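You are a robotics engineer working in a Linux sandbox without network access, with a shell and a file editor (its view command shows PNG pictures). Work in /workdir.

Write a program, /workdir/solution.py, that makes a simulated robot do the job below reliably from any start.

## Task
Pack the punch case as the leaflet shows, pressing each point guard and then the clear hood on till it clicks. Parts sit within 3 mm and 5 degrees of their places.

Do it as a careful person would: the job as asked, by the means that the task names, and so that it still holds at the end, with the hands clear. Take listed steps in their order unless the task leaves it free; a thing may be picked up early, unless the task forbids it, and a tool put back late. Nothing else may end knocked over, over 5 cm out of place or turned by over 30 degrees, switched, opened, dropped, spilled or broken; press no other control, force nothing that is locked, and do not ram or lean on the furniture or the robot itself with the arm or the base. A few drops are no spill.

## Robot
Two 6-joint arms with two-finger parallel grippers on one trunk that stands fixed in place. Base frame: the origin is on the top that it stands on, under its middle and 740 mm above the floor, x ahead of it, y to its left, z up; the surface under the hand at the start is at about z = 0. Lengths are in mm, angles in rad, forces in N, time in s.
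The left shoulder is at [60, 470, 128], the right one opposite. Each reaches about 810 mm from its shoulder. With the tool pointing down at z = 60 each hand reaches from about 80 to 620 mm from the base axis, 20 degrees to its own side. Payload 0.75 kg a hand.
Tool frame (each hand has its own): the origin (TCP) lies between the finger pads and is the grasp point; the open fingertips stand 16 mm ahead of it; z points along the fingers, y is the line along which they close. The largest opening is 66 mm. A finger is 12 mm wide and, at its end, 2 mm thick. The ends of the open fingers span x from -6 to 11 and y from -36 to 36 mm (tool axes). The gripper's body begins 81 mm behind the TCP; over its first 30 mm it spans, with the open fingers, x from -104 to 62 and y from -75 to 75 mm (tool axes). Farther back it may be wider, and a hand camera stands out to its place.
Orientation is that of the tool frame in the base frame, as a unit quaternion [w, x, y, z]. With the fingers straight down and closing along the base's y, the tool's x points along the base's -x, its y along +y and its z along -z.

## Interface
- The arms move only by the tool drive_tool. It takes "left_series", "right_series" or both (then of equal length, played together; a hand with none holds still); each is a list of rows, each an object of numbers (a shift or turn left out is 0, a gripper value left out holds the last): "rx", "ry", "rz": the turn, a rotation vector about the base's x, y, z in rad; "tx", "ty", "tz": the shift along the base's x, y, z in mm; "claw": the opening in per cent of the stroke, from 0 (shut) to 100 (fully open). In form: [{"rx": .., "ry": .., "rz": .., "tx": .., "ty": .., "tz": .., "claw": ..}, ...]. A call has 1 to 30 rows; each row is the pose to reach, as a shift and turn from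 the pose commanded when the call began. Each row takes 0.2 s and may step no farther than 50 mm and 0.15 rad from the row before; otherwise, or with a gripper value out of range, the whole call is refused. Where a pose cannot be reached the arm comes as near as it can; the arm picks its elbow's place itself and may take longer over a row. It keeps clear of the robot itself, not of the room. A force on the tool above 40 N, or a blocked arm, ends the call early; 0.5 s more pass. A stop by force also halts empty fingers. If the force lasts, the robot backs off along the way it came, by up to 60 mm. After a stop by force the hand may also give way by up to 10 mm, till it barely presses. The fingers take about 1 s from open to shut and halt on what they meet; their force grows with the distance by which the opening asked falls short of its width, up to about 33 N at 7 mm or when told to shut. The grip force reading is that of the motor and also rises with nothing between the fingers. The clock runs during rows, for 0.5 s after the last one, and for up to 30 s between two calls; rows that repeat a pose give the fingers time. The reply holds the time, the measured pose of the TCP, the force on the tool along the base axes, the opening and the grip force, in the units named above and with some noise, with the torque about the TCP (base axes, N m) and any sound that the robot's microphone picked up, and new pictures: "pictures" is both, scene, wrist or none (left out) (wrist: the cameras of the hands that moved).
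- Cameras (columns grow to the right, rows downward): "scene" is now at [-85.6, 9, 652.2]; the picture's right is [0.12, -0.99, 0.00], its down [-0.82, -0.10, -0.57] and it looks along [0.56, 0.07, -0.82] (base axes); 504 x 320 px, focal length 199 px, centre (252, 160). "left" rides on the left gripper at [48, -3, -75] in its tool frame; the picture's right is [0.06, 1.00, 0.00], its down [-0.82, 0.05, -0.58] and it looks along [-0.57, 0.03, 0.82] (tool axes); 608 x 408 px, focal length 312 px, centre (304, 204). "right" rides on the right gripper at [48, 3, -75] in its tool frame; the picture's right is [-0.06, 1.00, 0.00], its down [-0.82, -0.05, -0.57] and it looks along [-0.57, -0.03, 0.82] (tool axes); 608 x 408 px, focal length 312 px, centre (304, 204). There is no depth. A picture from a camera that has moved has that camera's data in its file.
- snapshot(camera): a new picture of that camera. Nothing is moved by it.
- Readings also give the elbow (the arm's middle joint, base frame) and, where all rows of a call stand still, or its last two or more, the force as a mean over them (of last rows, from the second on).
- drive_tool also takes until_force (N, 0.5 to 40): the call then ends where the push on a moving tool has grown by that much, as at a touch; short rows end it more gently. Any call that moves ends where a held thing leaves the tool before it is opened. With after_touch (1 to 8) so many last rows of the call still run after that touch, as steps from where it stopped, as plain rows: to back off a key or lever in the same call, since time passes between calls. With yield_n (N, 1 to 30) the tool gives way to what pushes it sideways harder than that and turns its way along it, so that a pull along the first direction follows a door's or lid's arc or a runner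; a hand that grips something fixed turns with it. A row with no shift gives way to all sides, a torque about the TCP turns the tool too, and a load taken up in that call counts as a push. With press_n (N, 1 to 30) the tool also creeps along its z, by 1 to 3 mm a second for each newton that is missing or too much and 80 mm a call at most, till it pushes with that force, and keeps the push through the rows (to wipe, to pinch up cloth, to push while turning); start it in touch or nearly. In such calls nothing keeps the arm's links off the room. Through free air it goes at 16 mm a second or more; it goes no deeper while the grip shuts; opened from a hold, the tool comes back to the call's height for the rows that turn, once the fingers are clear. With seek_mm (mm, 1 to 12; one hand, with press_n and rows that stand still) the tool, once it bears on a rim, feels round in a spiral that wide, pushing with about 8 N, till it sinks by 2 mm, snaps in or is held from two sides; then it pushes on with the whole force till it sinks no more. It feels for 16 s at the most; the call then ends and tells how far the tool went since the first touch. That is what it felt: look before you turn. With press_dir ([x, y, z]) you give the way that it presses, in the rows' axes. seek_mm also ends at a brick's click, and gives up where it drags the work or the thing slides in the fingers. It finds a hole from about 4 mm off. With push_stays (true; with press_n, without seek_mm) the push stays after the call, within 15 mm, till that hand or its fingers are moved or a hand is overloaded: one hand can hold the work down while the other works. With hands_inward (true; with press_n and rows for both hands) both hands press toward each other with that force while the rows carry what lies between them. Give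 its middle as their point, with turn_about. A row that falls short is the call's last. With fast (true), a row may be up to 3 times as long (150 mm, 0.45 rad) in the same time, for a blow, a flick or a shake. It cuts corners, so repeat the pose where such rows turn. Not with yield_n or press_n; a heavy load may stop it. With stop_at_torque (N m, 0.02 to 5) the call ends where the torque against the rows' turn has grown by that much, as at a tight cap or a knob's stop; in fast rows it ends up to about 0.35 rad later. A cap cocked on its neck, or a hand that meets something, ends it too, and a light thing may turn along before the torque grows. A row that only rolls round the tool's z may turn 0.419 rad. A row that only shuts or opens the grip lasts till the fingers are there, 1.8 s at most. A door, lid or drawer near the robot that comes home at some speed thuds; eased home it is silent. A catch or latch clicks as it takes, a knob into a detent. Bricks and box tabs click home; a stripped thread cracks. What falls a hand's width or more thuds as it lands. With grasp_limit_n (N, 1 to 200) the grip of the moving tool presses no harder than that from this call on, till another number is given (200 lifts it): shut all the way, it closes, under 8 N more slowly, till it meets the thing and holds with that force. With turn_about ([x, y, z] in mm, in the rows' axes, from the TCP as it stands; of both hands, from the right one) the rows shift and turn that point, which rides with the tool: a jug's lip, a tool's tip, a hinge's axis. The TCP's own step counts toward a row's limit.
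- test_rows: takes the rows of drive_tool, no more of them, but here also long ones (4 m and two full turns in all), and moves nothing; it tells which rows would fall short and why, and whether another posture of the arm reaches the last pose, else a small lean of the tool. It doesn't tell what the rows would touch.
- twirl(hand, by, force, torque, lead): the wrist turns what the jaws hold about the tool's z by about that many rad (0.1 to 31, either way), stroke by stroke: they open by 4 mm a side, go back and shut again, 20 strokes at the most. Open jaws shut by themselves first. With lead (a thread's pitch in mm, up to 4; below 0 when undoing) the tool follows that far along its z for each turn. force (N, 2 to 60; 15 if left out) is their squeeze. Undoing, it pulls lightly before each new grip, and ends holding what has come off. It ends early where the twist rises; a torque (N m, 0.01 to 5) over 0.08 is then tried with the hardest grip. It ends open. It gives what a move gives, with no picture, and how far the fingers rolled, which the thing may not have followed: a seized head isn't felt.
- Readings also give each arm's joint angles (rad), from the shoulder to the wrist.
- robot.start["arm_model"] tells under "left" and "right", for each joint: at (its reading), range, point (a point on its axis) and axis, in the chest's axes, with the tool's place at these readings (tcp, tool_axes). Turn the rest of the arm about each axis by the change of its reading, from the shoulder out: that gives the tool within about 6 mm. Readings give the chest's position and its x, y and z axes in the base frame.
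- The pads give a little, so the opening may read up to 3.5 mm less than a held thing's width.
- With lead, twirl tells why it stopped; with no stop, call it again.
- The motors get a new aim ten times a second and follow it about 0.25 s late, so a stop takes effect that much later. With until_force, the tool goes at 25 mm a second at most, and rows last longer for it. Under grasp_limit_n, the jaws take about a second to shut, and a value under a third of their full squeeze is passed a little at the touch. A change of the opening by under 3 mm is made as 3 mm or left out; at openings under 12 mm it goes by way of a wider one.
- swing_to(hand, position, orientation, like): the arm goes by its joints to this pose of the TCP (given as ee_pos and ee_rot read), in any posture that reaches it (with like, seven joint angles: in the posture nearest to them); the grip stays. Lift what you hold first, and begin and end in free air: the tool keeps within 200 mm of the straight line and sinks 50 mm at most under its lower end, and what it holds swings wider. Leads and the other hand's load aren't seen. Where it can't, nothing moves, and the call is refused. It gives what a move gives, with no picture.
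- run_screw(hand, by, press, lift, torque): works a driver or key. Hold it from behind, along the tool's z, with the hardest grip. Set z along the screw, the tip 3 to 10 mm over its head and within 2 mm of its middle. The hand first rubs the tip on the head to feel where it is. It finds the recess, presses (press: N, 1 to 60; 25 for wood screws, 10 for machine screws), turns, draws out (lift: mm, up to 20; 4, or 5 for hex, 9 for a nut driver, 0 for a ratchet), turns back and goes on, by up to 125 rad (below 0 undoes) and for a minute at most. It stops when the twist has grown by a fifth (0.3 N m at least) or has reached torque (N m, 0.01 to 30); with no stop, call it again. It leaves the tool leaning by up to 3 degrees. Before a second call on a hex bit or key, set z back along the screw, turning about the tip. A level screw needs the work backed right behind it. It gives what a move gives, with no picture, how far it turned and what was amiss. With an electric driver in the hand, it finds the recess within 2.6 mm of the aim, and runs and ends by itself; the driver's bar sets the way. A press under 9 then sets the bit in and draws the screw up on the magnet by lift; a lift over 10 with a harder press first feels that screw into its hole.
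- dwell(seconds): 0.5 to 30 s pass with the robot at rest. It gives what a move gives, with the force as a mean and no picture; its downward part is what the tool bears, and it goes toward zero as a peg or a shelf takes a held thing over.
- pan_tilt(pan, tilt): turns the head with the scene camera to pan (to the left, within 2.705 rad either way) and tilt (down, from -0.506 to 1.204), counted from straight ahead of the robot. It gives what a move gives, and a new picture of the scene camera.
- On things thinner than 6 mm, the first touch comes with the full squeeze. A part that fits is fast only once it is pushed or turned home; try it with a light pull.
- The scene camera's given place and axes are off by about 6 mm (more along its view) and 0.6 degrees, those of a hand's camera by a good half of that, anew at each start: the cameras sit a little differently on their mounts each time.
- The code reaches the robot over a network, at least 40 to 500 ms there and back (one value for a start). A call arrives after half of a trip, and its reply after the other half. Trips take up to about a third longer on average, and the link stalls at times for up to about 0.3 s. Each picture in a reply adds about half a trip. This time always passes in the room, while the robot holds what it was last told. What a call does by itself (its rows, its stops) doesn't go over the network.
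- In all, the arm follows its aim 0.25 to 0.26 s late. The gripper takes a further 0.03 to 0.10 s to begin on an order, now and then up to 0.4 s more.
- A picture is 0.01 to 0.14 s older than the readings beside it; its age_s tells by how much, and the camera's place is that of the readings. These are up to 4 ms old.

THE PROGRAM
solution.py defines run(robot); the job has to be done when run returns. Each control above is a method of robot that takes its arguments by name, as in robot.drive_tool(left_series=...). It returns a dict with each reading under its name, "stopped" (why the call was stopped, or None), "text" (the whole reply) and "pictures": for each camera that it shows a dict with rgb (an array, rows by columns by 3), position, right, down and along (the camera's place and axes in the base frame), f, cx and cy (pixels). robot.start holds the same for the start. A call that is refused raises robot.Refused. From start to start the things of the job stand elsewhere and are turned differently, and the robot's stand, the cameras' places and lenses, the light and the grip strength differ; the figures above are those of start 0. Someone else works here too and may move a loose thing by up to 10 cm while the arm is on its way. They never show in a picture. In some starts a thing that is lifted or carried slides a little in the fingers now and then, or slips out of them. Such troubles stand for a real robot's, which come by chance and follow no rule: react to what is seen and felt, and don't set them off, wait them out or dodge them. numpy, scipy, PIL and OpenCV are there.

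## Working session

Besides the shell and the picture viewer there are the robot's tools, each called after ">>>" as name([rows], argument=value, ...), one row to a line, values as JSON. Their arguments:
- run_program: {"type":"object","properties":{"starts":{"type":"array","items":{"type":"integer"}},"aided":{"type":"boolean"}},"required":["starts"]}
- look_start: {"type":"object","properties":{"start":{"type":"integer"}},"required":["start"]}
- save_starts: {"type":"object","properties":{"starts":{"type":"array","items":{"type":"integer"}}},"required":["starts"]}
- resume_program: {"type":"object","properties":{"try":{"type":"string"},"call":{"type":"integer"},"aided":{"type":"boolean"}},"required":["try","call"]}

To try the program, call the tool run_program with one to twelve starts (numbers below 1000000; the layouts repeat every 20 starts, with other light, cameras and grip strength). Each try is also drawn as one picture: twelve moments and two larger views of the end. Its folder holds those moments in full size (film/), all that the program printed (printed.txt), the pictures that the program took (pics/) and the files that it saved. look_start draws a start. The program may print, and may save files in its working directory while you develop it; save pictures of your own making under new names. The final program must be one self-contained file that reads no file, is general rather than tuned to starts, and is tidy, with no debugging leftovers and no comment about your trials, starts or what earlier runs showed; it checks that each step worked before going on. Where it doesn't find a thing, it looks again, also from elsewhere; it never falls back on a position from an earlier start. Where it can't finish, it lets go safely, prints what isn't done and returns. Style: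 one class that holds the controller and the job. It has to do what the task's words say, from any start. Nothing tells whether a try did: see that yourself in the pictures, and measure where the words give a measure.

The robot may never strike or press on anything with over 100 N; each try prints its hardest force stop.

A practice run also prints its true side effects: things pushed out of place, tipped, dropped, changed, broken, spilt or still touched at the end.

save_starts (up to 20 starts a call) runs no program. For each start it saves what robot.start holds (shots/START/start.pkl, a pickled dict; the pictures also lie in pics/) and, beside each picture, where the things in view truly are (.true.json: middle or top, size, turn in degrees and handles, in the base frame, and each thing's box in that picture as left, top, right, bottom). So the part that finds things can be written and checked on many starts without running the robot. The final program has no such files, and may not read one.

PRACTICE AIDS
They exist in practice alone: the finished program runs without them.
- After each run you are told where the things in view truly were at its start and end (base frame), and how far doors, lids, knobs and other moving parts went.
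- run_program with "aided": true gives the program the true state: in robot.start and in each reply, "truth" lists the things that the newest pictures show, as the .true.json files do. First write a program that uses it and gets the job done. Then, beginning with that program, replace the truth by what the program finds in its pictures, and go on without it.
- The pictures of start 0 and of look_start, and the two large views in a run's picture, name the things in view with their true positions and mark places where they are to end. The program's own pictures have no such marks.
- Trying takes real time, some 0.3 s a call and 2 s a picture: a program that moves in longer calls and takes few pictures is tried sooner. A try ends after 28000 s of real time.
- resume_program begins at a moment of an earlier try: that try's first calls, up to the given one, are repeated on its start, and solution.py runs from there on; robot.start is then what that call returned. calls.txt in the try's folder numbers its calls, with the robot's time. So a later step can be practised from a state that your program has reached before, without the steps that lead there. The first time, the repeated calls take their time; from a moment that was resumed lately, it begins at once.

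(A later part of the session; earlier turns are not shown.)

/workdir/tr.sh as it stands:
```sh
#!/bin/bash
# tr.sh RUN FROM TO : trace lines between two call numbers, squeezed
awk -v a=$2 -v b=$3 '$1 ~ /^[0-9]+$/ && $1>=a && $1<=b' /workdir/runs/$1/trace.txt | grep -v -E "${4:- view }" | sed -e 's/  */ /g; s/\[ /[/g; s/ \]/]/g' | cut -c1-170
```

```bash
cd /workdir; ls runs | tail -8; for s in 4 6 10 15 16 17; do echo "--- $s"; grep -E "SETBACK|STOPPED|PRINT while|real " runs/028_start$s/trace.txt | cut -c1-220; done
```

```text
026_start14
027_start9
028_start10
028_start15
028_start16
028_start17
028_start4
028_start6
--- 4
679 real 1408 cpu 272
--- 6
682 SETBACK <run_path>.Stuck: the hand is held off its place ['fill', 'press', 'touch', 'settle']
727 STOPPED stopped in row 3 (right hand): the force on the tool passed its limit at 40 N (the readings are from after the stop); the commanded pose is now the measured one
741 SETBACK <run_path>.Stuck: the hand is held off its place ['fill', 'press', 'touch', 'settle']
787 STOPPED stopped in row 7 (right hand): the force on the tool passed its limit at 40 N (the readings are from after the stop); the commanded pose is now the measured one
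801 SETBACK <run_path>.Stuck: the hand is held off its place ['fill', 'press', 'touch', 'settle']
837 SETBACK <run_path>.Stuck: the hand is held off its place ['fill', 'press', 'touch', 'settle']
880 STOPPED stopped in row 4 (right hand): the force on the tool passed its limit at 40 N (the readings are from after the stop); the commanded pose is now the measured one
903 STOPPED stopped in row 4 (right hand): the force on the tool passed its limit at 40 N (the readings are from after the stop); the commanded pose is now the measured one
909 SETBACK <run_path>.Stuck: the hood does not go home ['fill']
955 real 1857 cpu 348
--- 10
467 SETBACK <run_path>.Stuck: the yellow guard keeps sliding in the fingers ['fill', 'insert', 'bring']
725 real 1469 cpu 305
--- 15
523 SETBACK <run_path>.Stuck: the green guard keeps sliding in the fingers ['fill', 'insert', 'bring']
727 SETBACK <run_path>.Stuck: the hand is held off its place ['fill', 'insert', 'settle']
848 real 1611 cpu 305
--- 16
397 SETBACK <run_path>.Stuck: the hand is held off its place ['fill', 'take', 'settle']
674 real 1304 cpu 264
--- 17
140 SETBACK <run_path>.Stuck: no way there ['fill', 'take', 'hover', 'park', 'travel']
143 SETBACK <run_path>.Stuck: no way there ['take_stock', 'park', 'travel']
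145 SETBACK <run_path>.Stuck: no way there ['take_stock', 'park', 'travel']
147 SETBACK <run_path>.Stuck: no way there ['take_stock', 'park', 'travel']
149 SETBACK <run_path>.Stuck: no way there ['take_stock', 'park', 'travel']
151 SETBACK <run_path>.Stuck: no way there ['take_stock', 'park', 'travel']
153 SETBACK <run_path>.Stuck: no way there ['take_stock', 'park', 'travel']
158 real 365 cpu 80
```

```bash
cd /workdir; ./tr.sh 028_start17 118 160 'xxxx' | cut -c1-200; cat dev/off.py; cat src/d_room.py
```

```text
119 settle 0.62 [-0.34 -0.28 -0.44]
120 grip 0 -> 15.8 33.0
121 grip 0 -> 15.8 33.5
122 view 42 left True (28, 28) off 0.01 deg [-0.04 0. 0.03]
122 hold n1 [2.22 2.02 1.87] d [0.1 -0.2 0.] turn [0.1 -0.1 -0.] sup 0.84/32 open 15.8
124 view 43 left True (88, 95) off 0.01 deg [0.11 0.02 0.03]
124 hold n1 [2.1 1.9 1.75] d [0.1 -0. 0.] turn [0.1 -0.1 -0.] sup 0.84/29 open 15.8
127 view 44 right True (121, 137) off 0.04 deg [0.01 0.06 0.21]
128 view 45 left True (65, 74) off 0.00 deg [0.05 -0.01 0.04]
128 hold n2 [2.34 2.19 2.13] d [0.1 -0.1 -0.] turn [0. -0.2 -0.] sup 0.79/41 open 15.8
131 settle 1.06 [-0.29 0.23 0.06]
132 lower 11.0 foot [-0.05 0.4 33.22] tilt 1.5 F [-3.1, 6.4, -1.5]
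134 sunk [0.39 -0.22 0.02] tilt 0.5 [1.1, -2.6, -2.1]
136 grip 28.0 -> 27.8 0.0
138 view 46 right True (129, 153) off 0.03 deg [0.05 -0.07 0.18]
139 view 47 right True (176, 190) off 0.01 deg [-0.04 -0.03 -0.04]
139 IN 3 True [0.46 0.07 -0.35] tilt 0.3 sup 0.79/57
139 === slot 4
140 view 48 right True (44, 77) off 0.02 deg [0.02 -0.08 -0.03]
140 inspected large punch [-26.03 205.31 47.62] [0. -0. 1.] 0.80
140 MOVE large punch left w28 lean -24 wd 20 direct
140 PRINT setback: no way there
140 SETBACK <run_path>.Stuck: no way there ['fill', 'take', 'hover', 'park', 'travel']
141 grip 38.8 -> 38.8 0.0
143 grip 77.0 -> 66.0 0.1
143 PRINT setback: no way there
143 SETBACK <run_path>.Stuck: no way there ['take_stock', 'park', 'travel']
144 grip 49.8 -> 49.8 0.0
145 grip 77.0 -> 66.0 0.1
145 PRINT setback: no way there
145 SETBACK <run_path>.Stuck: no way there ['take_stock', 'park', 'travel']
146 grip 60.8 -> 60.8 0.0
147 grip 77.0 -> 66.0 0.0
147 PRINT setback: no way there
147 SETBACK <run_path>.Stuck: no way there ['take_stock', 'park', 'travel']
148 grip 71.8 -> 65.8 0.0
149 grip 77.0 -> 66.0 0.1
149 PRINT setback: no way there
149 SETBACK <run_path>.Stuck: no way there ['take_stock', 'park', 'travel']
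150 grip 76.8 -> 65.8 0.0
151 grip 77.0 -> 66.0 0.1
151 PRINT setback: no way there
151 SETBACK <run_path>.Stuck: no way there ['take_stock', 'park', 'travel']
152 grip 76.8 -> 65.8 0.0
153 grip 77.0 -> 66.0 0.1
153 PRINT setback: no way there
153 SETBACK <run_path>.Stuck: no way there ['take_stock', 'park', 'travel']
154 grip 76.8 -> 65.8 0.0
155 grip 77.0 -> 66.0 0.1
158 PRINT not done: large punch, large punch, red guard, red guard, yellow guard, yellow guard, green guard, green guard, canister, hood
158 real 365 cpu 80
import sys,glob,pickle,time
import numpy as np
from PIL import Image
np.set_printoptions(precision=2,suppress=True,linewidth=170)
for f in sorted(glob.glob('/workdir/src/[a-l]_*.py')): exec(compile(open(f).read(),f,'exec'))
exec(compile(''.join(open(f).read() for f in sorted(glob.glob('/workdir/src/[m-y]_*.py'))),'cls','exec'))
def load(run):
    d=sorted(glob.glob(f'/workdir/runs/{run}'))[-1];R=pickle.load(open(d+'/log.pkl','rb'));R.dir=d
    for v in R.shots:
        if v.raw.ndim<3: v.raw=cv2.imdecode(v.raw,1)
        if not hasattr(v,'screens'): v.screens=[]
        v.arm=R.arms[HANDS.index(v.hand)];v.rgb=cv2.GaussianBlur(v.raw.astype(np.float32)/255,(0,0),.7);v.clear=finger_mask(v.arm,v.opening);v.rings=ring_mask(v)
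    for a in R.arms:
        if not hasattr(a,'gain'):a.gain=(BOARD_COLOUR/np.median([c for c in (board_colour(v) for v in R.shots if v.arm is a) if c is not None],0)).astype(np.float32)
    return R
RUNS=[r.split('/')[-1] for r in sorted(glob.glob('/workdir/runs/01[01]_*'))]

# ---------------------------------------------------------------- what the arms may hit

def box(centre, half, axes=np.eye(3)):
    return Bag(centre=np.array(centre, float), half=np.array(half, float), axes=axes)


def rod(start, end, radius):
    start, end = np.array(start, float), np.array(end, float)
    return box((start + end) / 2, [radius, norm(end - start) / 2], frame_of(unit(end - start)))


def gap_to(solid, points):
    """Distance of points from a box or a rod; negative inside."""
    local = np.abs((points - solid.centre) @ solid.axes)
    if len(solid.half) == 2:
        local = np.stack([np.hypot(local[..., 0], local[..., 1]), local[..., 2]], -1)
    out = local - solid.half
    return norm(np.maximum(out, 0)) + np.minimum(out.max(-1), 0)


def hides(solid, eye, points):
    """True where the solid stands between the eye and the points."""
    half = solid.half if len(solid.half) == 3 else solid.half[[0, 0, 1]] * [0.9, 0.9, 1]
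    start, way = (eye - solid.centre) @ solid.axes, (points - eye) @ solid.axes + 1e-9
    near, far = (-np.sign(way) * half - start) / way, (np.sign(way) * half - start) / way
    return np.maximum(near.max(-1), 0) < np.minimum(far.min(-1), 1 - 1.5 / norm(way))


TABLE = box([0, 0, -50], [1000, 1000, 50])
BOARD = box([20, 0, 6], [130, 290, 6])
RACK = box([0, 205, 17], [44, 66, 5])
BLOCK = box([0, 0, 27], [21.5, 102.5, 15])
BACK_OF_TABLE = box([260, 0, 125], [20, 320, 156], rot_y(30 * DEG))
FLOORS = [TABLE, BOARD]
FIXTURES = FLOORS + [RACK, BLOCK, box([0, 0, 16], [29, 110, 4]),
                     box([0, 0, 14], [37.5, 67, 2.5]), box([0, 0, 14], [17.5, 118.5, 2.5])]


def off_floor(solids):
    return [solid for solid in solids if not any(solid is floor for floor in FLOORS)]


def standing_on_base(world, rods):
    return [rod((a - world.origin) @ world.axes, (b - world.origin) @ world.axes, r) for a, b, r in rods]


def pedestals(*tiers):
    return [([x, y, 0], [x, y, height], radius) for x, y, _ in map(shoulder, HANDS) for height, radius in tiers]


def robot_stand(world):
    """The camera's mast and the arms' feet."""
    return standing_on_base(world, [([0, 0, 0], [0, 0, 110], 50), ([0, 0, 110], [-85, 0, 650], 36),
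                                    *pedestals((22, 105), (170, 66))])


def out_of_bounds(world):
    """Where no hand goes: round the arms' feet, behind the mast, and towards the wall and the table's ends."""
    behind = [box(([x, 0, 0] - world.origin) @ world.axes, [200, y, 1000], world.axes.T) for x, y in ((-250, 280), (-420, 1000))]
    return standing_on_base(world, pedestals((22, 120), (120, 112))) + behind + [
        box([470, 0, 0], [100, 1000, 1000]), box([270, 820, 0], [250, 200, 1000]), box([0, -820, 0], [1000, 200, 130])]


# Sections of a finger in tool axes: z, its span in x, and its span in y beyond the pad's face.
FINGER = np.array([[15, -1, 9, 0, 2], [8, -3, 10, 0.5, 5], [0, -6, 11, 1.3, 8], [-10, -10, 13, 2.5, 13],
                   [-20, -14, 15, 4, 18], [-31, -18, 18, 5, 22], [-43, -23, 25, 6, 26],
                   [-54, -26, 28, 7, 28], [-66, -20, 20, 7, 29]])
# Balls (x, y, z, radius) that cover the rail, the camera, the bracket and the wrist.
GRIPPER = np.array([[x, y, -86, 17] for x in (-9, 9) for y in (-64, -38, -13, 13, 38, 64)]
                   + [[50, 0, -82, 14], [30, 0, -88, 9], [-28, 0, -100, 20], [-58, 0, -128, 22]]
                   + [[-92, y, z, 24] for y in (-8, 8) for z in (-116, -136)]
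                   + [[-5, 0, -118, 30], [0, 0, -160, 36], [0, 0, -200, 42]], float)


def finger_balls(opening):
    z, x0, x1, inner, outer = FINGER.T
    radius, y = (outer - inner) / 2, (opening + inner + outer) / 2
    return np.vstack([np.c_[x, side * y, z, radius] for side in (-1, 1)
                      for x in (x0 + 0.7 * radius, (x0 + x1) / 2, x1 - 0.7 * radius)])


def arm_balls(pose, tool_balls):
    """Centres and radii of the balls on the tool and along the forearm."""
    on_tool = pose.tcp[..., None, :] + tool_balls[:, :3] @ back(pose.axes)
    steps = np.linspace(0, 0.85, 6)[:, None]
    on_forearm = pose.elbow[..., None, :] + steps * (pose.wrist - pose.elbow)[..., None, :]
    return np.concatenate([on_tool, on_forearm], -2), np.r_[tool_balls[:, 3], 50, [38] * 5]


def arm_solids(pose, opening):
    """The whole arm as a few boxes and rods."""
    blocks = [([0, 0, -86], [22, 78, 13]), ([40, 0, -83], [22, 9, 10]), ([-57, 0, -126], [58, 25, 31])]
    for side in (-1, 1):
        blocks += [([x, side * (opening / 2 + y), z], half) for x, y, z, half in
                   ((3, 5, 7, [9, 4.5, 9.5]), (0, 11, -16, [17, 10, 14]), (1, 17, -52, [27, 13, 22]))]
    solids = [box(pose.tcp + pose.axes @ at, half, pose.axes) for at, half in blocks]
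    beyond = 35 * unit(pose.wrist - pose.elbow)
    return solids + [rod(pose.tcp - 98 * pose.axes[:, 2], pose.wrist, 36),
                     rod(pose.elbow - beyond, pose.wrist + beyond, 42), rod(pose.shoulder, pose.elbow, 55)]


def clearance(pose, tool_balls, solids, enough=40.0):
    """For each pose the arm's least distance from the solids and from its own forearm."""
    centres, radii = arm_balls(pose, tool_balls)
    least = np.full(centres.shape[:-2], enough)
    middle, span = pose.tcp - 90 * pose.axes[..., 2], (norm(tool_balls[:, :3] + 90 * UP) + tool_balls[:, 3]).max()
    for solid in solids:
        near = gap_to(solid, middle) < span + enough
        near |= (gap_to(solid, centres[..., -6:, :]) < 50 + enough).any(-1)
        if near.any():
            least[near] = np.minimum(least[near], (gap_to(solid, centres[near]) - radii).min(-1))
    forearm = unit(pose.elbow - pose.wrist)[..., None, :]
    lumps = pose.tcp[..., None, :] + GRIPPER[:-3, :3] @ back(pose.axes) - pose.wrist[..., None, :]
    off_forearm = norm(lumps - forearm * np.maximum((lumps * forearm).sum(-1, keepdims=True), 0))
    own = (off_forearm - GRIPPER[:-3, 3] - 30).min(-1)
    return np.where(own < 0, np.minimum(least, own), least)
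```

```bash
cd /workdir; ./tr.sh 028_start6 640 955 ' view |stock' | cut -c1-170 | head -150
```

```text
640 still hood True 1 0.39/37
641 settle 0.58 [-0.26 0.33 -1.74]
643 settle 0.74 [0.35 0.02 -0.52]
644 grip 0 -> 50.8 32.4
645 grip 0 -> 50.8 32.7
646 hold n1 [0.47 0.27 -0.05] d [0.2 -0.1 0.8] turn [-0.1 0.8 0.] sup 0.63/31 open 50.8
647 hold n1 [0.43 0.23 0.12] d [0.1 -0. 0.3] turn [-0. -0.2 0.] sup 0.56/31 open 50.8
651 hold n2 [0.57 0.59 0.6] d [7.1 0. 0.6] turn [-0.6 -0.1 0.1] sup 0.48/90 open 50.8
652 hold n1 [0.37 0.27 0.13] d [-0.1 -0.2 -0.4] turn [-0.1 -0.5 0.] sup 0.41/30 open 50.8
655 hold n2 [0.83 0.77 0.72] d [0.1 -0.2 -0.1] turn [0.1 -0. -0.] sup 0.53/92 open 50.8
655 settle 0.74 [-0.67 -0.56 -0.28]
658 hold n2 [0.65 0.59 0.54] d [0.1 -0.1 0.4] turn [-0.2 -0.1 0.] sup 0.43/89 open 50.8
666 settle 1.85 [0.55 -0.13 -0.3]
667 lower 11.2 foot [-1.13 -0.74 37.23] tilt 1.0 F [0.1, -1.2, -3.6]
669 sunk [-0.49 2.28 9.19] tilt 0.6 [1.3, 4.1, -1.9]
671 grip 62.0 -> 61.8 0.1
675 IN 13 True [-0.16 -0.4 -0.31] tilt 0.4 sup 0.56/180
682 PRINT setback: the hand is held off its place
682 SETBACK <run_path>.Stuck: the hand is held off its place ['fill', 'press', 'touch', 'settle']
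683 grip 76.6 -> 65.6 0.0
684 grip 12.2 -> 11.9 0.1
709 IN 13 True [0.54 0.09 3.49] tilt 0.8 sup 0.43/456
709 === slot 13
712 IN 13 True [-0.36 0.46 8.06] tilt 1.0 sup 0.48/155
719 settle 0.80 [0.45 0.46 -0.9]
720 touch [-0.98 0.16 109.06] 1 [-1.49 -0.09 112.93]
721 tip [-1.6 -0.26 112.8] [-1.9, -6.4, 2.0] lag [-1. 20. 10. 1. -3. -1.]
722 tip [-1.69 -0.23 112.69] [0.4, 0.8, 11.2] lag [-1. 29. 15. 1. -3. -0.]
723 tip [-1.83 -0.31 112.59] [2.3, 6.1, 19.7] lag [-1. 38. 21. -0. -3. -0.]
724 tip [-1.93 -0.41 112.57] [1.4, 3.2, 21.9] lag [-1. 49. 24. -1. -0. 1.]
725 tip [-2.34 -0.59 112.55] [1.7, 7.0, 29.8] lag [-1. 59. 30. -3. -1. 2.]
726 tip [-2.39 -0.76 112.54] [3.5, 9.6, 34.6] lag [-2. 69. 35. -1. -1. 1.]
727 STOPPED stopped in row 3 (right hand): the force on the tool passed its limit at 40 N (the readings are from after the stop); the commanded pose is now the measured o
727 tip [-2.01 -1.04 112.87] [-2.4, -7.6, -2.3] lag [-1. 23. 8. -0. -2. -2.]
728 tip [-2.17 0.28 115.56] [-2.8, -6.5, -8.3] lag [-1. 6. 5. -3. -5. 2.]
734 IN 13 True [-0.77 -0.7 1.62] tilt 1.0 sup 0.53/134
741 PRINT setback: the hand is held off its place
741 SETBACK <run_path>.Stuck: the hand is held off its place ['fill', 'press', 'touch', 'settle']
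742 grip 76.6 -> 65.6 0.0
743 grip 12.2 -> 11.8 0.0
769 IN 13 True [-0.02 0.23 4.23] tilt 2.4 sup 0.53/478
769 === slot 13
772 IN 13 True [0.01 0.2 8.53] tilt 2.5 sup 0.60/127
780 settle 1.23 [0.46 0.35 1.84]
781 touch [0.27 1.94 109.49] 1 [-0.57 1.2 112.63]
782 tip [-0.33 1.31 112.45] [4.5, 14.5, 14.3] lag [2. 20. 6. -4. -0. 3.]
783 tip [-0.35 1.24 112.43] [2.0, 10.4, 17.0] lag [2. 30. 11. -4. 0. 3.]
784 tip [-0.48 1.15 112.38] [3.5, 10.1, 19.9] lag [-0. 40. 16. -1. 1. 1.]
785 tip [-0.57 1.06 112.32] [3.1, 14.1, 26.2] lag [-0. 50. 21. -1. 2. 1.]
786 tip [-0.56 0.7 112.23] [4.3, 14.6, 33.1] lag [1. 61. 25. -3. 2. 3.]
787 STOPPED stopped in row 7 (right hand): the force on the tool passed its limit at 40 N (the readings are from after the stop); the commanded pose is now the measured o
787 tip [-0.24 0.52 112.63] [-1.8, -9.3, -3.9] lag [1. 26. 6. -2. -3. -2.]
788 tip [-0.11 1.82 115.05] [-1.2, -5.2, -7.2] lag [-0. 7. 2. 0. -1. 0.]
794 IN 13 True [0.01 -0.24 -0.44] tilt 0.8 sup 0.50/152
801 PRINT setback: the hand is held off its place
801 SETBACK <run_path>.Stuck: the hand is held off its place ['fill', 'press', 'touch', 'settle']
802 grip 76.6 -> 65.6 0.0
803 grip 12.3 -> 12.1 0.2
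827 IN 13 True [0.07 1.46 8.42] tilt 2.8 sup 0.48/461
827 === slot 13
830 IN 13 True [0.8 -0.21 -0.31] tilt 1.0 sup 0.58/181
837 PRINT setback: the hand is held off its place
837 SETBACK <run_path>.Stuck: the hand is held off its place ['fill', 'press', 'touch', 'settle']
838 grip 76.6 -> 65.6 0.1
839 grip 11.8 -> 12.0 0.1
864 IN 13 True [0.37 0.32 5.] tilt 0.5 sup 0.43/416
864 === slot 13
867 IN 13 True [0.58 -0.01 4.89] tilt 0.6 sup 0.48/181
874 settle 1.14 [0.1 -0.66 -1.7]
875 touch [0.58 0.41 105.89] 1 [0.46 0.94 112.46]
876 tip [0.37 0.94 112.37] [0.8, 0.7, 13.4] lag [-1. 26. 9. 2. -3. 0.]
877 tip [0.21 0.98 112.39] [3.5, 12.6, 24.2] lag [-1. 37. 13. -0. -1. 0.]
878 tip [0.21 0.89 112.32] [0.7, 2.4, 24.4] lag [-2. 46. 19. 3. -1. -1.]
879 tip [0.06 0.75 112.2] [4.0, 12.8, 31.7] lag [-1. 56. 24. 1. -0. -1.]
880 STOPPED stopped in row 4 (right hand): the force on the tool passed its limit at 40 N (the readings are from after the stop); the commanded pose is now the measured o
880 tip [0.31 0.51 112.61] [-1.0, -6.7, -1.8] lag [-1. 17. 1. 0. -1. -4.]
881 tip [-0.05 0.38 113.46] [-1.9, -5.0, -2.7] lag [-1. 11. 1. 0. -5. -0.]
890 IN 13 True [0.13 0.42 6.06] tilt 1.5 sup 0.44/156
896 settle 0.46 [0.05 -0.25 -0.7]
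897 touch [0.42 1.43 107.05] 1 [0.36 1.81 112.44]
898 tip [0.27 1.81 112.26] [0.6, 4.9, 13.4] lag [-0. 23. 9. -0. -2. -0.]
899 tip [-0.06 1.9 112.34] [0.7, 0.1, 15.5] lag [-0. 33. 15. -2. -3. 1.]
900 tip [-0.16 1.84 112.35] [0.4, -2.0, 15.5] lag [-1. 42. 21. 0. -3. 0.]
901 tip [-0.27 1.78 112.24] [3.0, 9.7, 26.5] lag [-2. 52. 26. 0. -2. 0.]
902 tip [-0.32 0.71 111.58] [3.5, 12.2, 36.7] lag [-1. 61. 30. 0. -5. 1.]
903 STOPPED stopped in row 4 (right hand): the force on the tool passed its limit at 40 N (the readings are from after the stop); the commanded pose is now the measured o
903 tip [0.12 -0.37 111.41] [1.4, 4.4, 4.0] lag [-2. 22. 7. -0. -0. -3.]
904 tip [0.05 1.8 113.8] [-0.6, -1.4, -4.5] lag [-0. 8. 3. -1. -4. -0.]
909 IN 13 True [0.05 0.07 0.59] tilt 1.3 sup 0.61/175
909 PRINT setback: the hood does not go home
909 SETBACK <run_path>.Stuck: the hood does not go home ['fill']
910 grip 76.6 -> 65.6 0.0
911 grip 77.0 -> 66.0 0.1
934 IN 13 True [0.03 -0.25 -0.69] tilt 0.4 sup 0.68/448
934 === slot 13
938 IN 13 True [-0.06 0.01 -1.24] tilt 0.5 sup 0.57/152
941 settle 0.36 [0.13 -0.26 -0.3]
942 touch [-0.03 0.34 99.75] 1 [-0.11 0.29 101.23]
943 tip [-0.25 0.3 101.14] [-1.1, -4.0, 3.8] lag [-1. 16. 8. 2. -1. 0.]
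944 tip [-0.26 0.35 100.9] [3.0, 10.3, 16.6] lag [-2. 26. 12. 4. 0. -1.]
945 tip [-0.39 0.2 100.81] [3.5, 9.6, 19.4] lag [-2. 35. 18. 3. -0. -0.]
946 tip [-0.62 0.18 100.72] [1.0, 3.1, 20.1] lag [-2. 45. 22. 2. 1. -0.]
947 TEXT heard: snap
947 tip [-0.44 0.33 99.62] [3.4, 14.3, 29.3] lag [-1. 53. 27. 2. 4. -0.]
948 tip [-0.16 -0.48 100.16] [-1.7, -6.1, -4.0] lag [-0. -2. -3. 2. 0. 0.]
952 IN 13 True [0.44 -0.33 -3.57] tilt 1.6 sup 0.74/146
955 PRINT the case is packed
955 real 1857 cpu 348
```

```bash
cd /workdir; sed -n 1,135p src/f_things.py; cat dev/t67.py
```

```text
# ---------------------------------------------------------------- the things

# A thing has a kind, a centre and axes. Its z points the way that is up in the packed case.
# A round kind is made of cylinders: radius, half length, middle along z, rounding, colour.
POINT_HALF, POINT_AT, SHANK_HALF, SHANK_AT = 14.5, 20.5, 19.0, -16.0
SIZES = (("small", "red", 7.0), ("medium", "yellow", 8.5), ("large", "green", 10.0))
PUNCHES = [Bag(name=f"{size} punch", radius=r, half=35.0, grip_at=-7.0, colour=YELLOW,
               pieces=[(r - 3.3, POINT_HALF, POINT_AT, 0.5, YELLOW), (r, SHANK_HALF, SHANK_AT, 1.5, WHITE)])
           for size, _, r in SIZES]
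GUARDS = [Bag(name=f"{colour} guard", radius=r, half=11.5, grip_at=1.0, colour=k, pieces=[(r - 0.3, 11.35, 0.0, 1.2, k)])
          for k, (_, colour, r) in enumerate(SIZES)]
CANISTER = Bag(name="canister", radius=11.1, half=24.0, grip_at=11.0, colour=WHITE, pieces=[(11.1, 24.0, 0.0, 0.8, WHITE)])
HOOD = Bag(name="hood", colour=MILKY, half=40.5, grip_at=20.0, size=np.array([25.5, 106.5, 40.5]))
LEAFLET = Bag(name="leaflet", colour=WHITE, size=np.array([0.0, 210.0, 153.0]))


def new_thing(kind, centre, axes):
    return Bag(kind=kind, centre=np.array(centre, float), axes=axes, support=0.0, facing=False, views=[])


def slot(kind, y, z, entry, steps, free=None, on=None):
    """A place in the case.

    The heights above it are where its part meets the tight fit, through which it is then
    lowered, and where it is clear of everything. A guard's slot is on that of its punch.
    """
    return Bag(kind=kind, centre=np.array([0.0, y, z]), axes=np.eye(3), entry=entry, steps=steps,
               free=free or entry, on=on, snaps=kind is HOOD or on is not None)


SLOTS = ([slot(PUNCHES[k // 2], HOLES[k, 1], 55.0, 22.0, (10, 5)) for k in range(6)]
         + [slot(GUARDS[k // 2], HOLES[k, 1], 82.5, 19.0, (6, 1.5), on=k) for k in range(6)]
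         + [slot(CANISTER, HOLES[6, 1], 44.0, 22.0, (7, 1)), slot(HOOD, 0.0, 60.5, 22.0, (10, 6, 3, 1), free=76.0)])
LAST = len(SLOTS) - 1


def lies(thing):
    return abs(thing.axes[2, 2]) < 0.5


def lengthwise(hood):
    """The yaw of a level frame whose y runs along the hood, to the left."""
    along = hood.axes[:, 1] * np.sign(hood.axes[1, 1])
    return np.arctan2(-along[0], along[1])


def rest_spread(thing):
    """How unsure the pose of a resting thing is: one that lies flat can only turn and slide."""
    flat = abs(thing.axes[2, 2]) > 0.998 or abs(thing.axes[2, 2]) < 0.05
    return spread_of([0.4, 0.4, 5], [2, 2, 0.6]) if flat else spread_of(5, 2)


def skin(thing):
    return thing.centre + skin_of(thing.kind) @ thing.axes.T


def top_of(thing):
    return skin(thing)[:, 2].max()


def solids_of(thing):
    if thing.kind is HOOD:
        return [box(thing.centre, HOOD.size, thing.axes)]
    if thing.kind is LEAFLET:
        return [box(thing.centre + 19 * thing.axes[:, 0], LEAFLET.size + [20, 2, 4], thing.axes)]
    return [box(thing.centre + at * thing.axes[:, 2], [radius, half + 1.5 * (thing.kind in PUNCHES)], thing.axes)
            for radius, half, at, _, _ in thing.kind.pieces]


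def skin_of(kind):
    """A few points spread over a thing's surface, in its own axes."""
    if kind is HOOD:
        return np.stack(grid((-1, 1), (-1, -0.4, 0.4, 1), (-1, 1)), -1) * HOOD.size
    along, around = grid(np.array([-1, 0, 1]) * kind.half, np.arange(8) * np.pi / 4)
    return np.where(along > 0, kind.pieces[0][0], kind.radius)[:, None] * heading(around) + along[:, None] * UP


def held_balls(kind, centre, axes):
    """Balls that cover a thing at this pose in the tool's frame."""
    if kind is HOOD:
        middles, radius = np.stack(grid((-16, 16), np.linspace(-97, 97, 9), (-31, 0, 31)), -1), 11.0
    else:
        middles, radius = np.linspace(-1, 1, 5)[:, None] * (kind.half - 0.8 * kind.radius) * UP, kind.radius + 1
    return np.c_[centre + middles @ axes.T, np.full(len(middles), radius)]


def ground(points, fixtures=FIXTURES):
    """The height of what lies under these points."""
    height = np.zeros(points.shape[:-1])
    for solid in fixtures:
        over = (np.abs(points - solid.centre)[..., :2] < solid.half[:2]).all(-1)
        height = np.maximum(height, over * (solid.centre[2] + solid.half[2]))
    return height


# A cylinder's outline: which end each point is on (0 for a side), and where along that stretch.
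OUTLINE_END = np.repeat([0, 0, -1, 1], 8)
OUTLINE_SIDE = np.repeat([-1, 1, 0, 0], 8)
OUTLINE_SHARE = np.tile(np.linspace(-0.86, 0.86, 8), 4)


def cylinder_outline(eye, centre, axis, radius, half, rim):
    """Points round the outlines of cylinders as the eye sees them, their normals, and which count."""
    along = ((eye - centre) * axis).sum(-1, keepdims=True)
    aside = eye - centre - along * axis
    graze = np.arccos(np.minimum(radius / (norm(aside)[..., None] + 1e-9), 1))
    face_shows = OUTLINE_END * along > half
    around = np.where(face_shows, np.pi - (np.pi - graze) * OUTLINE_SHARE, graze * OUTLINE_SHARE)
    around = np.where(OUTLINE_END == 0, graze * OUTLINE_SIDE, around)[..., None]
    centre, axis, aside = centre[..., None, :], axis[..., None, :], unit(aside)[..., None, :]
    radial = np.cos(around) * aside + np.sin(around) * cross(axis, aside)
    offsets = np.where(OUTLINE_END == 0, OUTLINE_SHARE, OUTLINE_END)[:, None] * (half - rim) * axis + (radius - rim) * radial
    normals = unit(cross(np.where(OUTLINE_END[:, None] == 0, axis, cross(axis, radial)), centre + offsets - eye))
    normals *= np.sign((normals * offsets).sum(-1, keepdims=True))
    return centre + offsets + rim * normals, normals, face_shows | (graze > 0.6)


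def box_edges(size, step):
    """Points along the edges of a box, with the outward directions of the two faces that meet there."""
    rows = []
    for i, j, k in ((0, 1, 2), (1, 2, 0), (2, 0, 1)):
        count = int(2 * size[k] / step)
        for a, b, t in zip(*grid((-1, 1), (-1, 1), (np.arange(count) * 2 + 1) / max(count, 1) - 1)):
            one, two = a * np.eye(3)[i], b * np.eye(3)[j]
            rows.append([(one + two + t * np.eye(3)[k]) * size, one, two])
    return np.moveaxis(np.array(rows), 1, 0)


HOOD.edges = box_edges(HOOD.size, 9)
LEAFLET.edges = box_edges(LEAFLET.size, 12)
LEAFLET.edges = LEAFLET.edges[:, (LEAFLET.edges[0, :, 2] < 0) & (LEAFLET.edges[1:, :, 0].sum(0) < 0)]


from ov import *
R=load(sys.argv[1]); ns=eval(sys.argv[2])
ims=[label(v.raw.copy(),'%d %s'%(v.n,v.hand)) for v in R.shots if v.n in ns]
mont(ims,2)
```

```bash
cd /workdir/dev; cat ov.py; python3 t67.py 028_start6 "(657,658,674,675,711,712)"
```

```text
from off import *
def draw(im,v,P,col=(255,0,255),closed=False,s=1,o=(0,0)):
    P=np.asarray(P,float)
    if closed:P=np.vstack([P,P[:1]])
    for a,b in zip(P[:-1],P[1:]):
        Q=a+(b-a)*np.linspace(0,1,3)[:,None]
        if (depth(v,Q)<10).any():continue
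        px=(project(v,Q)-o+.5)*s-.5
        if np.abs(px).max()<1e4:cv2.polylines(im,[np.rint(px*16).astype(np.int32)],False,col,1,cv2.LINE_AA,4)
def dots(im,px,col=(255,0,255),s=1,o=(0,0),r=1):
    for p in (np.asarray(px).reshape(-1,2)-o+.5)*s-.5:
        if np.abs(p).max()<1e4:cv2.circle(im,tuple(np.rint(p*16).astype(int).tolist()),int(r*16),col,-1,cv2.LINE_AA,4)
def circ(c,r,n=24):return np.array(c)+r*heading(np.arange(n+1)*2*np.pi/n)
def mont(ims,cols,f='/workdir/v/m.png'):
    ims=list(ims)
    while len(ims)%cols:ims.append(ims[0]*0)
    Image.fromarray(np.vstack([np.hstack(ims[i:i+cols]) for i in range(0,len(ims),cols)])).save(f)
def crop(v,p,half=40,s=3):
    c=np.rint(project(v,p)).astype(int);o=c-half
    im=np.pad(v.raw,((half*3,half*3),(half*3,half*3),(0,0)))
    o=np.clip(o,-3*half,np.array([608,408])+half)
    im=im[o[1]+3*half:o[1]+5*half,o[0]+3*half:o[0]+5*half]
    return cv2.resize(im,None,fx=s,fy=s,interpolation=cv2.INTER_CUBIC),o
def label(im,t):
    im=np.ascontiguousarray(im);cv2.putText(im,str(t),(3,13),0,.45,(0,0,0),3);cv2.putText(im,str(t),(3,13),0,.45,(255,255,255),1);return im
```

View /workdir/v/m.png

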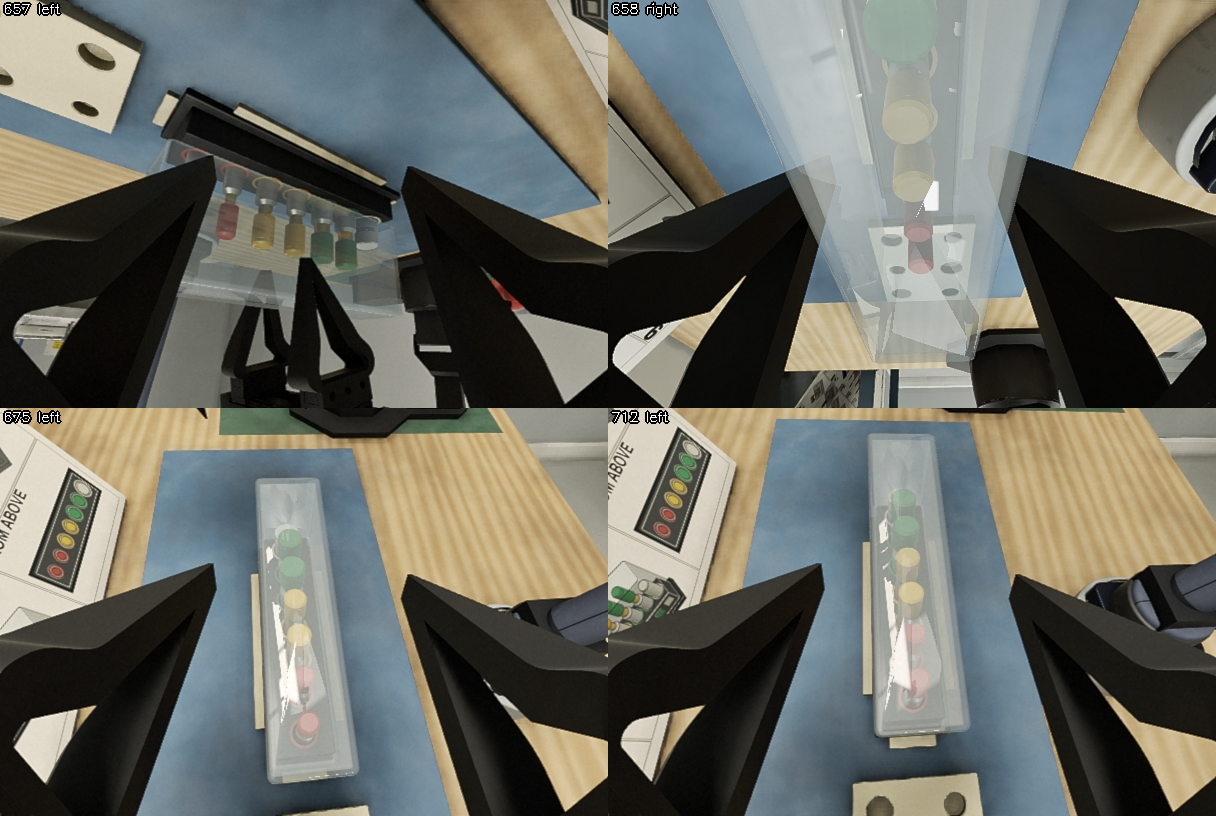

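```bash
cd /workdir; sed -n 135,274p src/f_things.py; for s in 4 10 15 16; do echo "--- $s"; awk '/=== slot 13/{f=1} f' runs/028_start$s/trace.txt | grep -vE " view |stock|both|tip " | tail -28 | cut -c1-150; done
```

```text
def outline(kind, centre, axes, eye):
    """Points on the outline of things of one kind, their normals, which count, and the colour inside."""
    if kind in (HOOD, LEAFLET):
        points, one, two = (edges @ back(axes) for edges in kind.edges)
        points = points + centre[..., None, :]
        normals = unit(cross(cross(one, two), points - eye))
        if kind is LEAFLET:
            upper, outward = np.ones(points.shape[:-1], bool), one + two + axes[..., None, :, 0]
        else:
            upper = np.maximum(one[..., 2], two[..., 2]) > 0.72
            outward = one * (one[..., 2:] < 0.72) + two * (two[..., 2:] < 0.72)
        normals *= np.sign((normals * outward).sum(-1, keepdims=True))
        shows = [((eye - points) * face).sum(-1) > 0 for face in (one, two)]
        colours = np.where(upper.reshape(-1, upper.shape[-1])[0] & (kind is HOOD), MILKY, WHITE)
        return points, normals, upper | (shows[0] != shows[1]), colours
    found = []
    for radius, half, at, rim, colour in kind.pieces:
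        points, normals, counts = cylinder_outline(eye, centre + at * axes[..., 2], axes[..., 2], radius, half, rim)
        found.append((points, normals, counts & (OUTLINE_END * at >= 0), np.full(len(OUTLINE_END), colour)))
    return [np.concatenate(some, axis) for some, axis in zip(zip(*found), (-2, -2, -1, 0))]


def steps_in(inner, outer, colours):
    """How much the picture falls off from inner to outer colours, on the outline of these colours."""
    fall = inner - outer
    return np.where(colours == WHITE, norm(fall) / 1.7, (fall * TINTS[colours]).sum(-1))


def evidence(kind, centres, axes, views):
    """For each of many poses of a thing, how many points of its outline stand out, and how many could."""
    total, count = 0.0, 0
    for view in views:
        points, normals, counts, colours = outline(kind, centres, axes, view.at)
        width = max(1.6, 1.5 * depth(view, np.mean(centres, 0)) / view.f)
        pixels = [project(view, points + way * width * normals) for way in (-1, 1)]
        inner, outer = (balanced(view, some) for some in pixels)
        score = np.clip(steps_in(inner, outer, colours) / np.where(colours < WHITE, 0.22, 0.1), -1, 1)
        score *= np.where(colours == kind.colour, shares(inner)[..., kind.colour], 0.4)
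        counts = counts & in_sight(view, pixels[0]) & in_sight(view, pixels[1])
        counts &= sample(view.rings, (pixels[0] + pixels[1]) / 2) < 128
        total, count = total + (score * counts).sum(-1), count + counts.sum(-1)
    return total, count


def likeness(kind, centres, axes, views):
    total, count = evidence(kind, centres, axes, views)
    return total / (count + 8)


def cover(kind, centres, axes, views):
    """For each of many poses of a part, how much more of its colour than of others its first piece covers."""
    radius, half, at, rim, colour = kind.pieces[0]
    middles, total = centres + at * axes[..., 2], 0.0
    for view in views:
        middle = project(view, middles)[:, None]
        spokes = project(view, cylinder_outline(view.at, middles, axes[..., 2], radius, half, rim)[0]) - middle
        spokes = np.take_along_axis(spokes, np.arctan2(spokes[..., 1], spokes[..., 0]).argsort(1)[..., None], 1)
        chords = np.roll(spokes, 1, 1) - np.roll(spokes, -1, 1)
        areas = (chords[..., 0] * spokes[..., 1] - chords[..., 1] * spokes[..., 0]) / 4
        rgb = view.rgb * view.arm.gain
        light = np.clip(rgb.max(-1) / 0.3, 0.2, 1)
        votes = (2 * shares(rgb / np.maximum(light, 0.4)[..., None])[..., colour] - 1) * light * (view.clear > 250)
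        votes = np.mean([sample(np.float32(votes), middle + np.sqrt(k / 8) * spokes) for k in (1, 3, 5, 7)], 0)
        total = total + (votes * areas).sum(1) * (depth(view, middles.mean(0)) / view.f) ** 2
    return total / (4 * radius * half)


def fit_pose(thing, views, spread, reaches, blockers):
    """Fits a thing's pose to its outlines, given the covariance of its turn and place.

    Its support becomes the share of the outline that is found where it belongs.
    """
    centre0, axes0, prior = thing.centre, thing.axes, np.linalg.inv(spread)
    thing.support, thing.sought, thing.spread = 0.0, 0, spread
    for reach in reaches:
        rows = [np.zeros((0, 12))]
        for view in views:
            points, normals, counts, colours = outline(thing.kind, thing.centre, thing.axes, view.at)
            counts = counts & visible(view, points, blockers)
            points, normals, colours = points[counts], normals[counts], colours[counts]
            pixel = depth(view, points)[:, None] / view.f
            span = np.ceil(max(reach * view.f / norm(thing.centre - view.at), 2))
            offsets = np.arange(-span - 1, span + 1.01, 0.5)
            lines = project(view, points[:, None] + normals[:, None] * (offsets * pixel)[..., None])
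            rgb = balanced(view, lines)
            response = steps_in(rgb[:, :-4], rgb[:, 4:], colours[:, None])
            shift, height = peaks(response * (1 - 0.4 * (offsets[2:-2] / span) ** 2), offsets[2:-2])
            found = np.clip(height / np.where(colours < WHITE, 0.06, 0.03) - 0.4, 0, 1)
            if thing.kind.colour < WHITE:
                beyond = balanced(view, project(view, points + normals * np.maximum(3.5, 3 * pixel)))
                found *= 1 - 0.7 * shares(beyond)[:, thing.kind.colour] * (colours < WHITE)
            edges = points + normals * shift[:, None] * pixel
            plain = in_sight(view, lines).all(1) & (sample(view.rings, project(view, edges)) < 128)
            rows.append(np.c_[edges, points, normals, pixel, found, colours][plain])
        rows = np.vstack(rows)
        if len(rows) < 8:
            return thing
        edges, normals, pixel, found = rows[:, :3], rows[:, 6:9], rows[:, 9], rows[:, 10]
        local, noise = (rows[:, 3:6] - thing.centre) @ thing.axes, np.hypot(0.5 * pixel, 0.25)
        trust = found * np.where(rows[:, 11] == thing.kind.colour, 1, 0.3)
        for _ in range(4):
            levers = local @ thing.axes.T
            miss = ((edges - thing.centre - levers) * normals).sum(1)
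            slope = np.c_[cross(levers, normals), normals]
            width = np.maximum(noise, 0.3 * reach)
            weight = 0.25 * trust / (width ** 2 + miss ** 2)
            thing.spread = np.linalg.inv(slope.T * weight @ slope + prior)
            away = np.r_[turn_of(thing.axes @ axes0.T), thing.centre - centre0]
            step = thing.spread @ (slope.T * weight @ miss - prior @ away)
            thing.axes, thing.centre = turn(step[:3]) @ thing.axes, thing.centre + step[3:]
        thing.support, thing.sought = (found * np.exp(-0.5 * (miss / (1.5 * noise)) ** 2)).sum() / (len(rows) + 4), len(rows)
    return thing


def spread_of(turns, shifts, axes=np.eye(3)):
    """A covariance from the doubts in turn (degrees) about, and shift along, each of these axes."""
    both = np.kron(np.eye(2), axes)
    return both @ np.diag(np.r_[np.ones(3) * turns * DEG, np.ones(3) * shifts] ** 2) @ both.T


def hollowness(guard, views, blockers):
    """How clearly a bore shows in a guard's lower end and in its upper end.

    Also gives for each end how well the pictures show it; 1 is well enough.
    """
    kind, ring = guard.kind, heading(np.arange(24) * np.pi / 12) @ guard.axes.T
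    shifts = np.stack(grid(*[np.arange(-1.5, 1.6, 0.5)] * 2), -1)[:, None] @ guard.axes[:, :2].T
    bore, shown = np.zeros(2), np.zeros(2)
    for end, way in enumerate((-1, 1)):
        middle = guard.centre + way * kind.half * guard.axes[:, 2]
        for view in views:
            facing = way * unit(view.at - middle) @ guard.axes[:, 2]
            if facing > 0.3 and visible(view, middle + (kind.radius - 2) * ring, blockers).mean() > 0.85:
                rings = np.array([middle + shifts + (kind.radius - inset) * ring for inset in (4.4, 2.3)])
                inner, rim = np.maximum(balanced(view, project(view, rings)) @ (TINTS[kind.colour] + 0.5), 0) + 0.04
                weight = (facing * kind.radius * view.f / norm(view.at - middle) / 7) ** 2
                bore[end] += weight * np.percentile(np.log(rim / inner), 12, axis=1).max()
                shown[end] += weight
    return bore / np.maximum(shown, 1e-6), shown
--- 4
615 touch [105.22  -0.01  92.46] 8 [104.17  -0.69  93.23]
616 closed True False
616 MOVE hood left w35 lean -12 wd 51 direct
617 still hood True 1 0.73/35
618 settle 0.37 [ 0.29  0.05 -1.12]
621 settle 1.07 [-0.56 -0.3  -0.75]
622 grip 0 -> 50.9 32.3
623 grip 0 -> 50.9 32.3
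624 hold n1 [0.31 0.18 0.07] d [ 0.1 -0.   0.4] turn [ 0.1 -0.2 -0. ] sup 0.50/29 open 50.9
625 hold n1 [0.49 0.34 0.04] d [-0.  -0.   0.4] turn [ 0.1 -0.1 -0. ] sup 0.72/29 open 50.9
629 hold n2 [0.52 0.56 0.59] d [-7.6  0.3 13.3] turn [ 0.2 -0.7 -0. ] sup 0.43/112 open 50.9
630 hold n1 [0.55 0.36 0.2 ] d [-0.   0.1 -0.2] turn [ 0.1  0.1 -0. ] sup 0.64/33 open 50.9
633 hold n2 [0.52 0.45 0.57] d [  7.4  -0.2 -12.8] turn [-0.   0.8  0. ] sup 0.60/93 open 50.9
634 hold n1 [0.51 0.36 0.04] d [-0.1 -0.   0. ] turn [ 0.  0. -0.] sup 0.73/29 open 50.9
637 hold n2 [1.1  1.01 0.94] d [ 0.1 -0.2 -0. ] turn [ 0.2 -0.1 -0. ] sup 0.71/109 open 50.9
637 settle 0.54 [ 0.   -0.26 -0.98]
640 hold n2 [0.65 0.61 0.76] d [ 3.6 -0.5  7. ] turn [ 0.1 -0.1 -0. ] sup 0.46/96 open 50.9
647 settle 0.62 [ 0.08 -0.12  0.75]
648 lower 10.2 foot [-0.7   1.27 34.44] tilt 0.8 F [0.5, -1.6, -3.4]
652 sunk [-0.61  0.78 -0.43] tilt 0.0 [0.9, -1.1, -2.9]
654 grip 62.0 -> 61.9 0.1
659 IN 13 True [ 0.15  0.24 -2.41] tilt 1.0 sup 0.77/125
665 settle 0.48 [ 0.15 -0.36 -0.23]
666 touch [ 0.39  0.93 98.59] 1 [  0.5   0.7 101.5]
671 TEXT heard: snap
676 IN 13 True [-0.09  0.29 -3.55] tilt 0.7 sup 0.70/128
679 PRINT the case is packed
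679 real 1408 cpu 272
--- 10
662 === slot 13
667 hood [-149.87  -95.85   39.64] [-0. -0.  1.] yaw 0.1 sup 0.88
672 settle 1.02 [ 0.78 -0.25  0.67]
673 touch [-149.87  -95.85   80.14] 8 [-150.76  -95.62   81.5 ]
674 closed True False
674 MOVE hood right w36 lean 0 wd 51 direct
675 still hood True 1 0.56/37
676 settle 0.39 [-0.59  0.01  0.29]
679 settle 0.70 [0.29 0.48 0.33]
680 grip 0 -> 50.9 32.5
681 grip 0 -> 50.9 33.1
682 hold n1 [0.29 0.14 0.05] d [-0.  -0.3  0.2] turn [-0.4 -0.4 -0. ] sup 0.46/31 open 50.9
683 hold n1 [0.36 0.16 0.03] d [ 0.1 -0.3  0. ] turn [-0.4 -0.4 -0. ] sup 0.53/31 open 50.9
686 hold n2 [0.66 0.59 0.54] d [-0.2 -0.2  0. ] turn [-0.3  0.  -0. ] sup 0.46/92 open 50.9
686 settle 0.63 [-0.47 -0.6   0.98]
689 hold n2 [0.82 0.74 0.68] d [ 0.1 -0.2  0. ] turn [ 0.4 -0.3  0. ] sup 0.63/106 open 50.9
697 settle 1.87 [0.65 0.06 0.01]
698 lower 10.9 foot [-0.34 -0.86 36.73] tilt 0.6 F [-8.4, -13.2, -8.6]
701 sunk [ 0.56 -0.05  5.86] tilt 0.2 [1.3, 1.7, -0.6]
703 grip 62.0 -> 61.8 0.0
707 IN 13 True [-0.66  0.14 -1.11] tilt 0.1 sup 0.59/145
713 settle 1.05 [ 0.67 -0.51  0.44]
714 touch [-0.77  0.14 99.89] 1 [ -1.19   0.45 101.53]
718 TEXT heard: snap
723 IN 13 True [-0.12 -0.31 -4.27] tilt 1.2 sup 0.70/112
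725 PRINT the case is packed
725 real 1469 cpu 305
--- 15
780 touch [  21.24 -250.07   92.34] 8 [  20.34 -250.21   93.06]
781 closed True False
781 MOVE hood right w33 lean 12 wd 51 direct
783 still hood True 1 0.62/37
784 settle 0.35 [ 0.48 -0.18 -1.05]
788 settle 1.09 [0.17 0.61 0.76]
789 grip 0 -> 50.7 32.4
790 grip 0 -> 50.7 33.5
791 hold n1 [ 0.26  0.09 -0.05] d [-0.1 -0.1  0.4] turn [-0.1  1.2 -0. ] sup 0.57/15 open 50.7
794 hold n1 [ 0.26  0.06 -0.05] d [-0.   0.1  0.2] turn [ 0.1 -0.8  0. ] sup 0.46/14 open 50.7
797 hold n2 [0.72 0.65 0.6 ] d [-0.1 -0.1 -0.4] turn [0.2 0.1 0. ] sup 0.46/105 open 50.7
799 settle 0.86 [-0.17  0.55  2.58]
802 hold n2 [0.72 0.68 0.71] d [-0.5 -0.3  0.9] turn [-0.  -0.1 -0. ] sup 0.52/83 open 50.7
804 settle 0.92 [-0.32 -0.04  0.71]
805 lower 10.3 foot [ 1.06  0.69 40.55] tilt 0.2 F [-3.2, -6.1, -3.3]
806 lower -8.0 foot [ 2.74  1.78 46.26] tilt 0.9 F [6.4, 9.6, -0.3]
808 hold n2 [0.73 0.65 0.58] d [ 0.1  0.  -0.5] turn [0.1 0.  0. ] sup 0.53/84 open 50.7
816 settle 4.22 [-0.27 -1.45 -1.39]
817 lower 12.4 foot [-0.6  -0.1  36.92] tilt 0.6 F [-0.8, -1.9, -3.4]
821 sunk [-0.25 -0.72  2.4 ] tilt 0.1 [4.9, 7.5, -1.3]
823 grip 62.0 -> 61.9 0.1
827 IN 13 True [-0.68 -0.07 -1.07] tilt 0.4 sup 0.69/112
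833 settle 0.84 [-0.66  0.1   0.65]
834 touch [-0.93 -0.03 99.93] 1 [ -0.16  -0.13 101.97]
838 TEXT heard: snap
844 IN 13 True [ 0.02  0.27 -2.04] tilt 0.5 sup 0.71/134
848 PRINT the case is packed
848 real 1611 cpu 305
--- 16
605 === slot 13
610 hood [105.14  -0.31  51.6 ] [ 0. -0.  1.] yaw 0.2 sup 0.99
615 settle 0.75 [-0.58  0.15 -0.55]
616 touch [105.14  -0.31  92.1 ] 8 [105.4    0.29  93.99]
617 closed True False
617 MOVE hood right w34 lean -12 wd 51 direct
618 still hood True 1 0.53/36
619 settle 0.88 [-0.81 -1.04 -0.95]
626 settle 0.83 [-0.12  0.63 -0.58]
627 grip 0 -> 50.8 33.2
628 grip 0 -> 50.8 32.7
629 hold n1 [0.33 0.16 0.02] d [0.  0.3 0.2] turn [ 0.3  1.1 -0.1] sup 0.41/31 open 50.8
630 hold n1 [0.37 0.18 0.09] d [ 0.  -0.1  0.5] turn [-0.   0.5  0. ] sup 0.51/31 open 50.8
633 hold n2 [0.35 0.29 0.27] d [-0.1 -0.3 -0.2] turn [-0.3  0.7  0.1] sup 0.28/105 open 50.8
634 settle 1.06 [-1.08 -0.68 -0.55]
637 hold n2 [0.51 0.58 0.55] d [0.1 0.1 1.6] turn [-0.4 -0.5  0.1] sup 0.41/91 open 50.8
644 settle 1.55 [-0.1   0.01 -0.16]
645 lower 11.1 foot [-0.31 -0.62 34.66] tilt 0.9 F [-4.6, -8.4, -7.6]
649 sunk [0.23 0.26 2.08] tilt 0.2 [1.3, 0.4, -3.3]
651 grip 62.0 -> 61.7 0.0
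655 IN 13 True [-0.21  0.   -2.54] tilt 1.4 sup 0.69/157
660 settle 0.39 [0.06 0.06 0.59]
661 touch [-0.52  0.92 98.45] 1 [ -0.84   0.82 101.39]
666 TEXT heard: snap
671 IN 13 True [ 0.02 -0.66 -2.86] tilt 0.6 sup 0.60/127
674 PRINT the case is packed
674 real 1304 cpu 264
```

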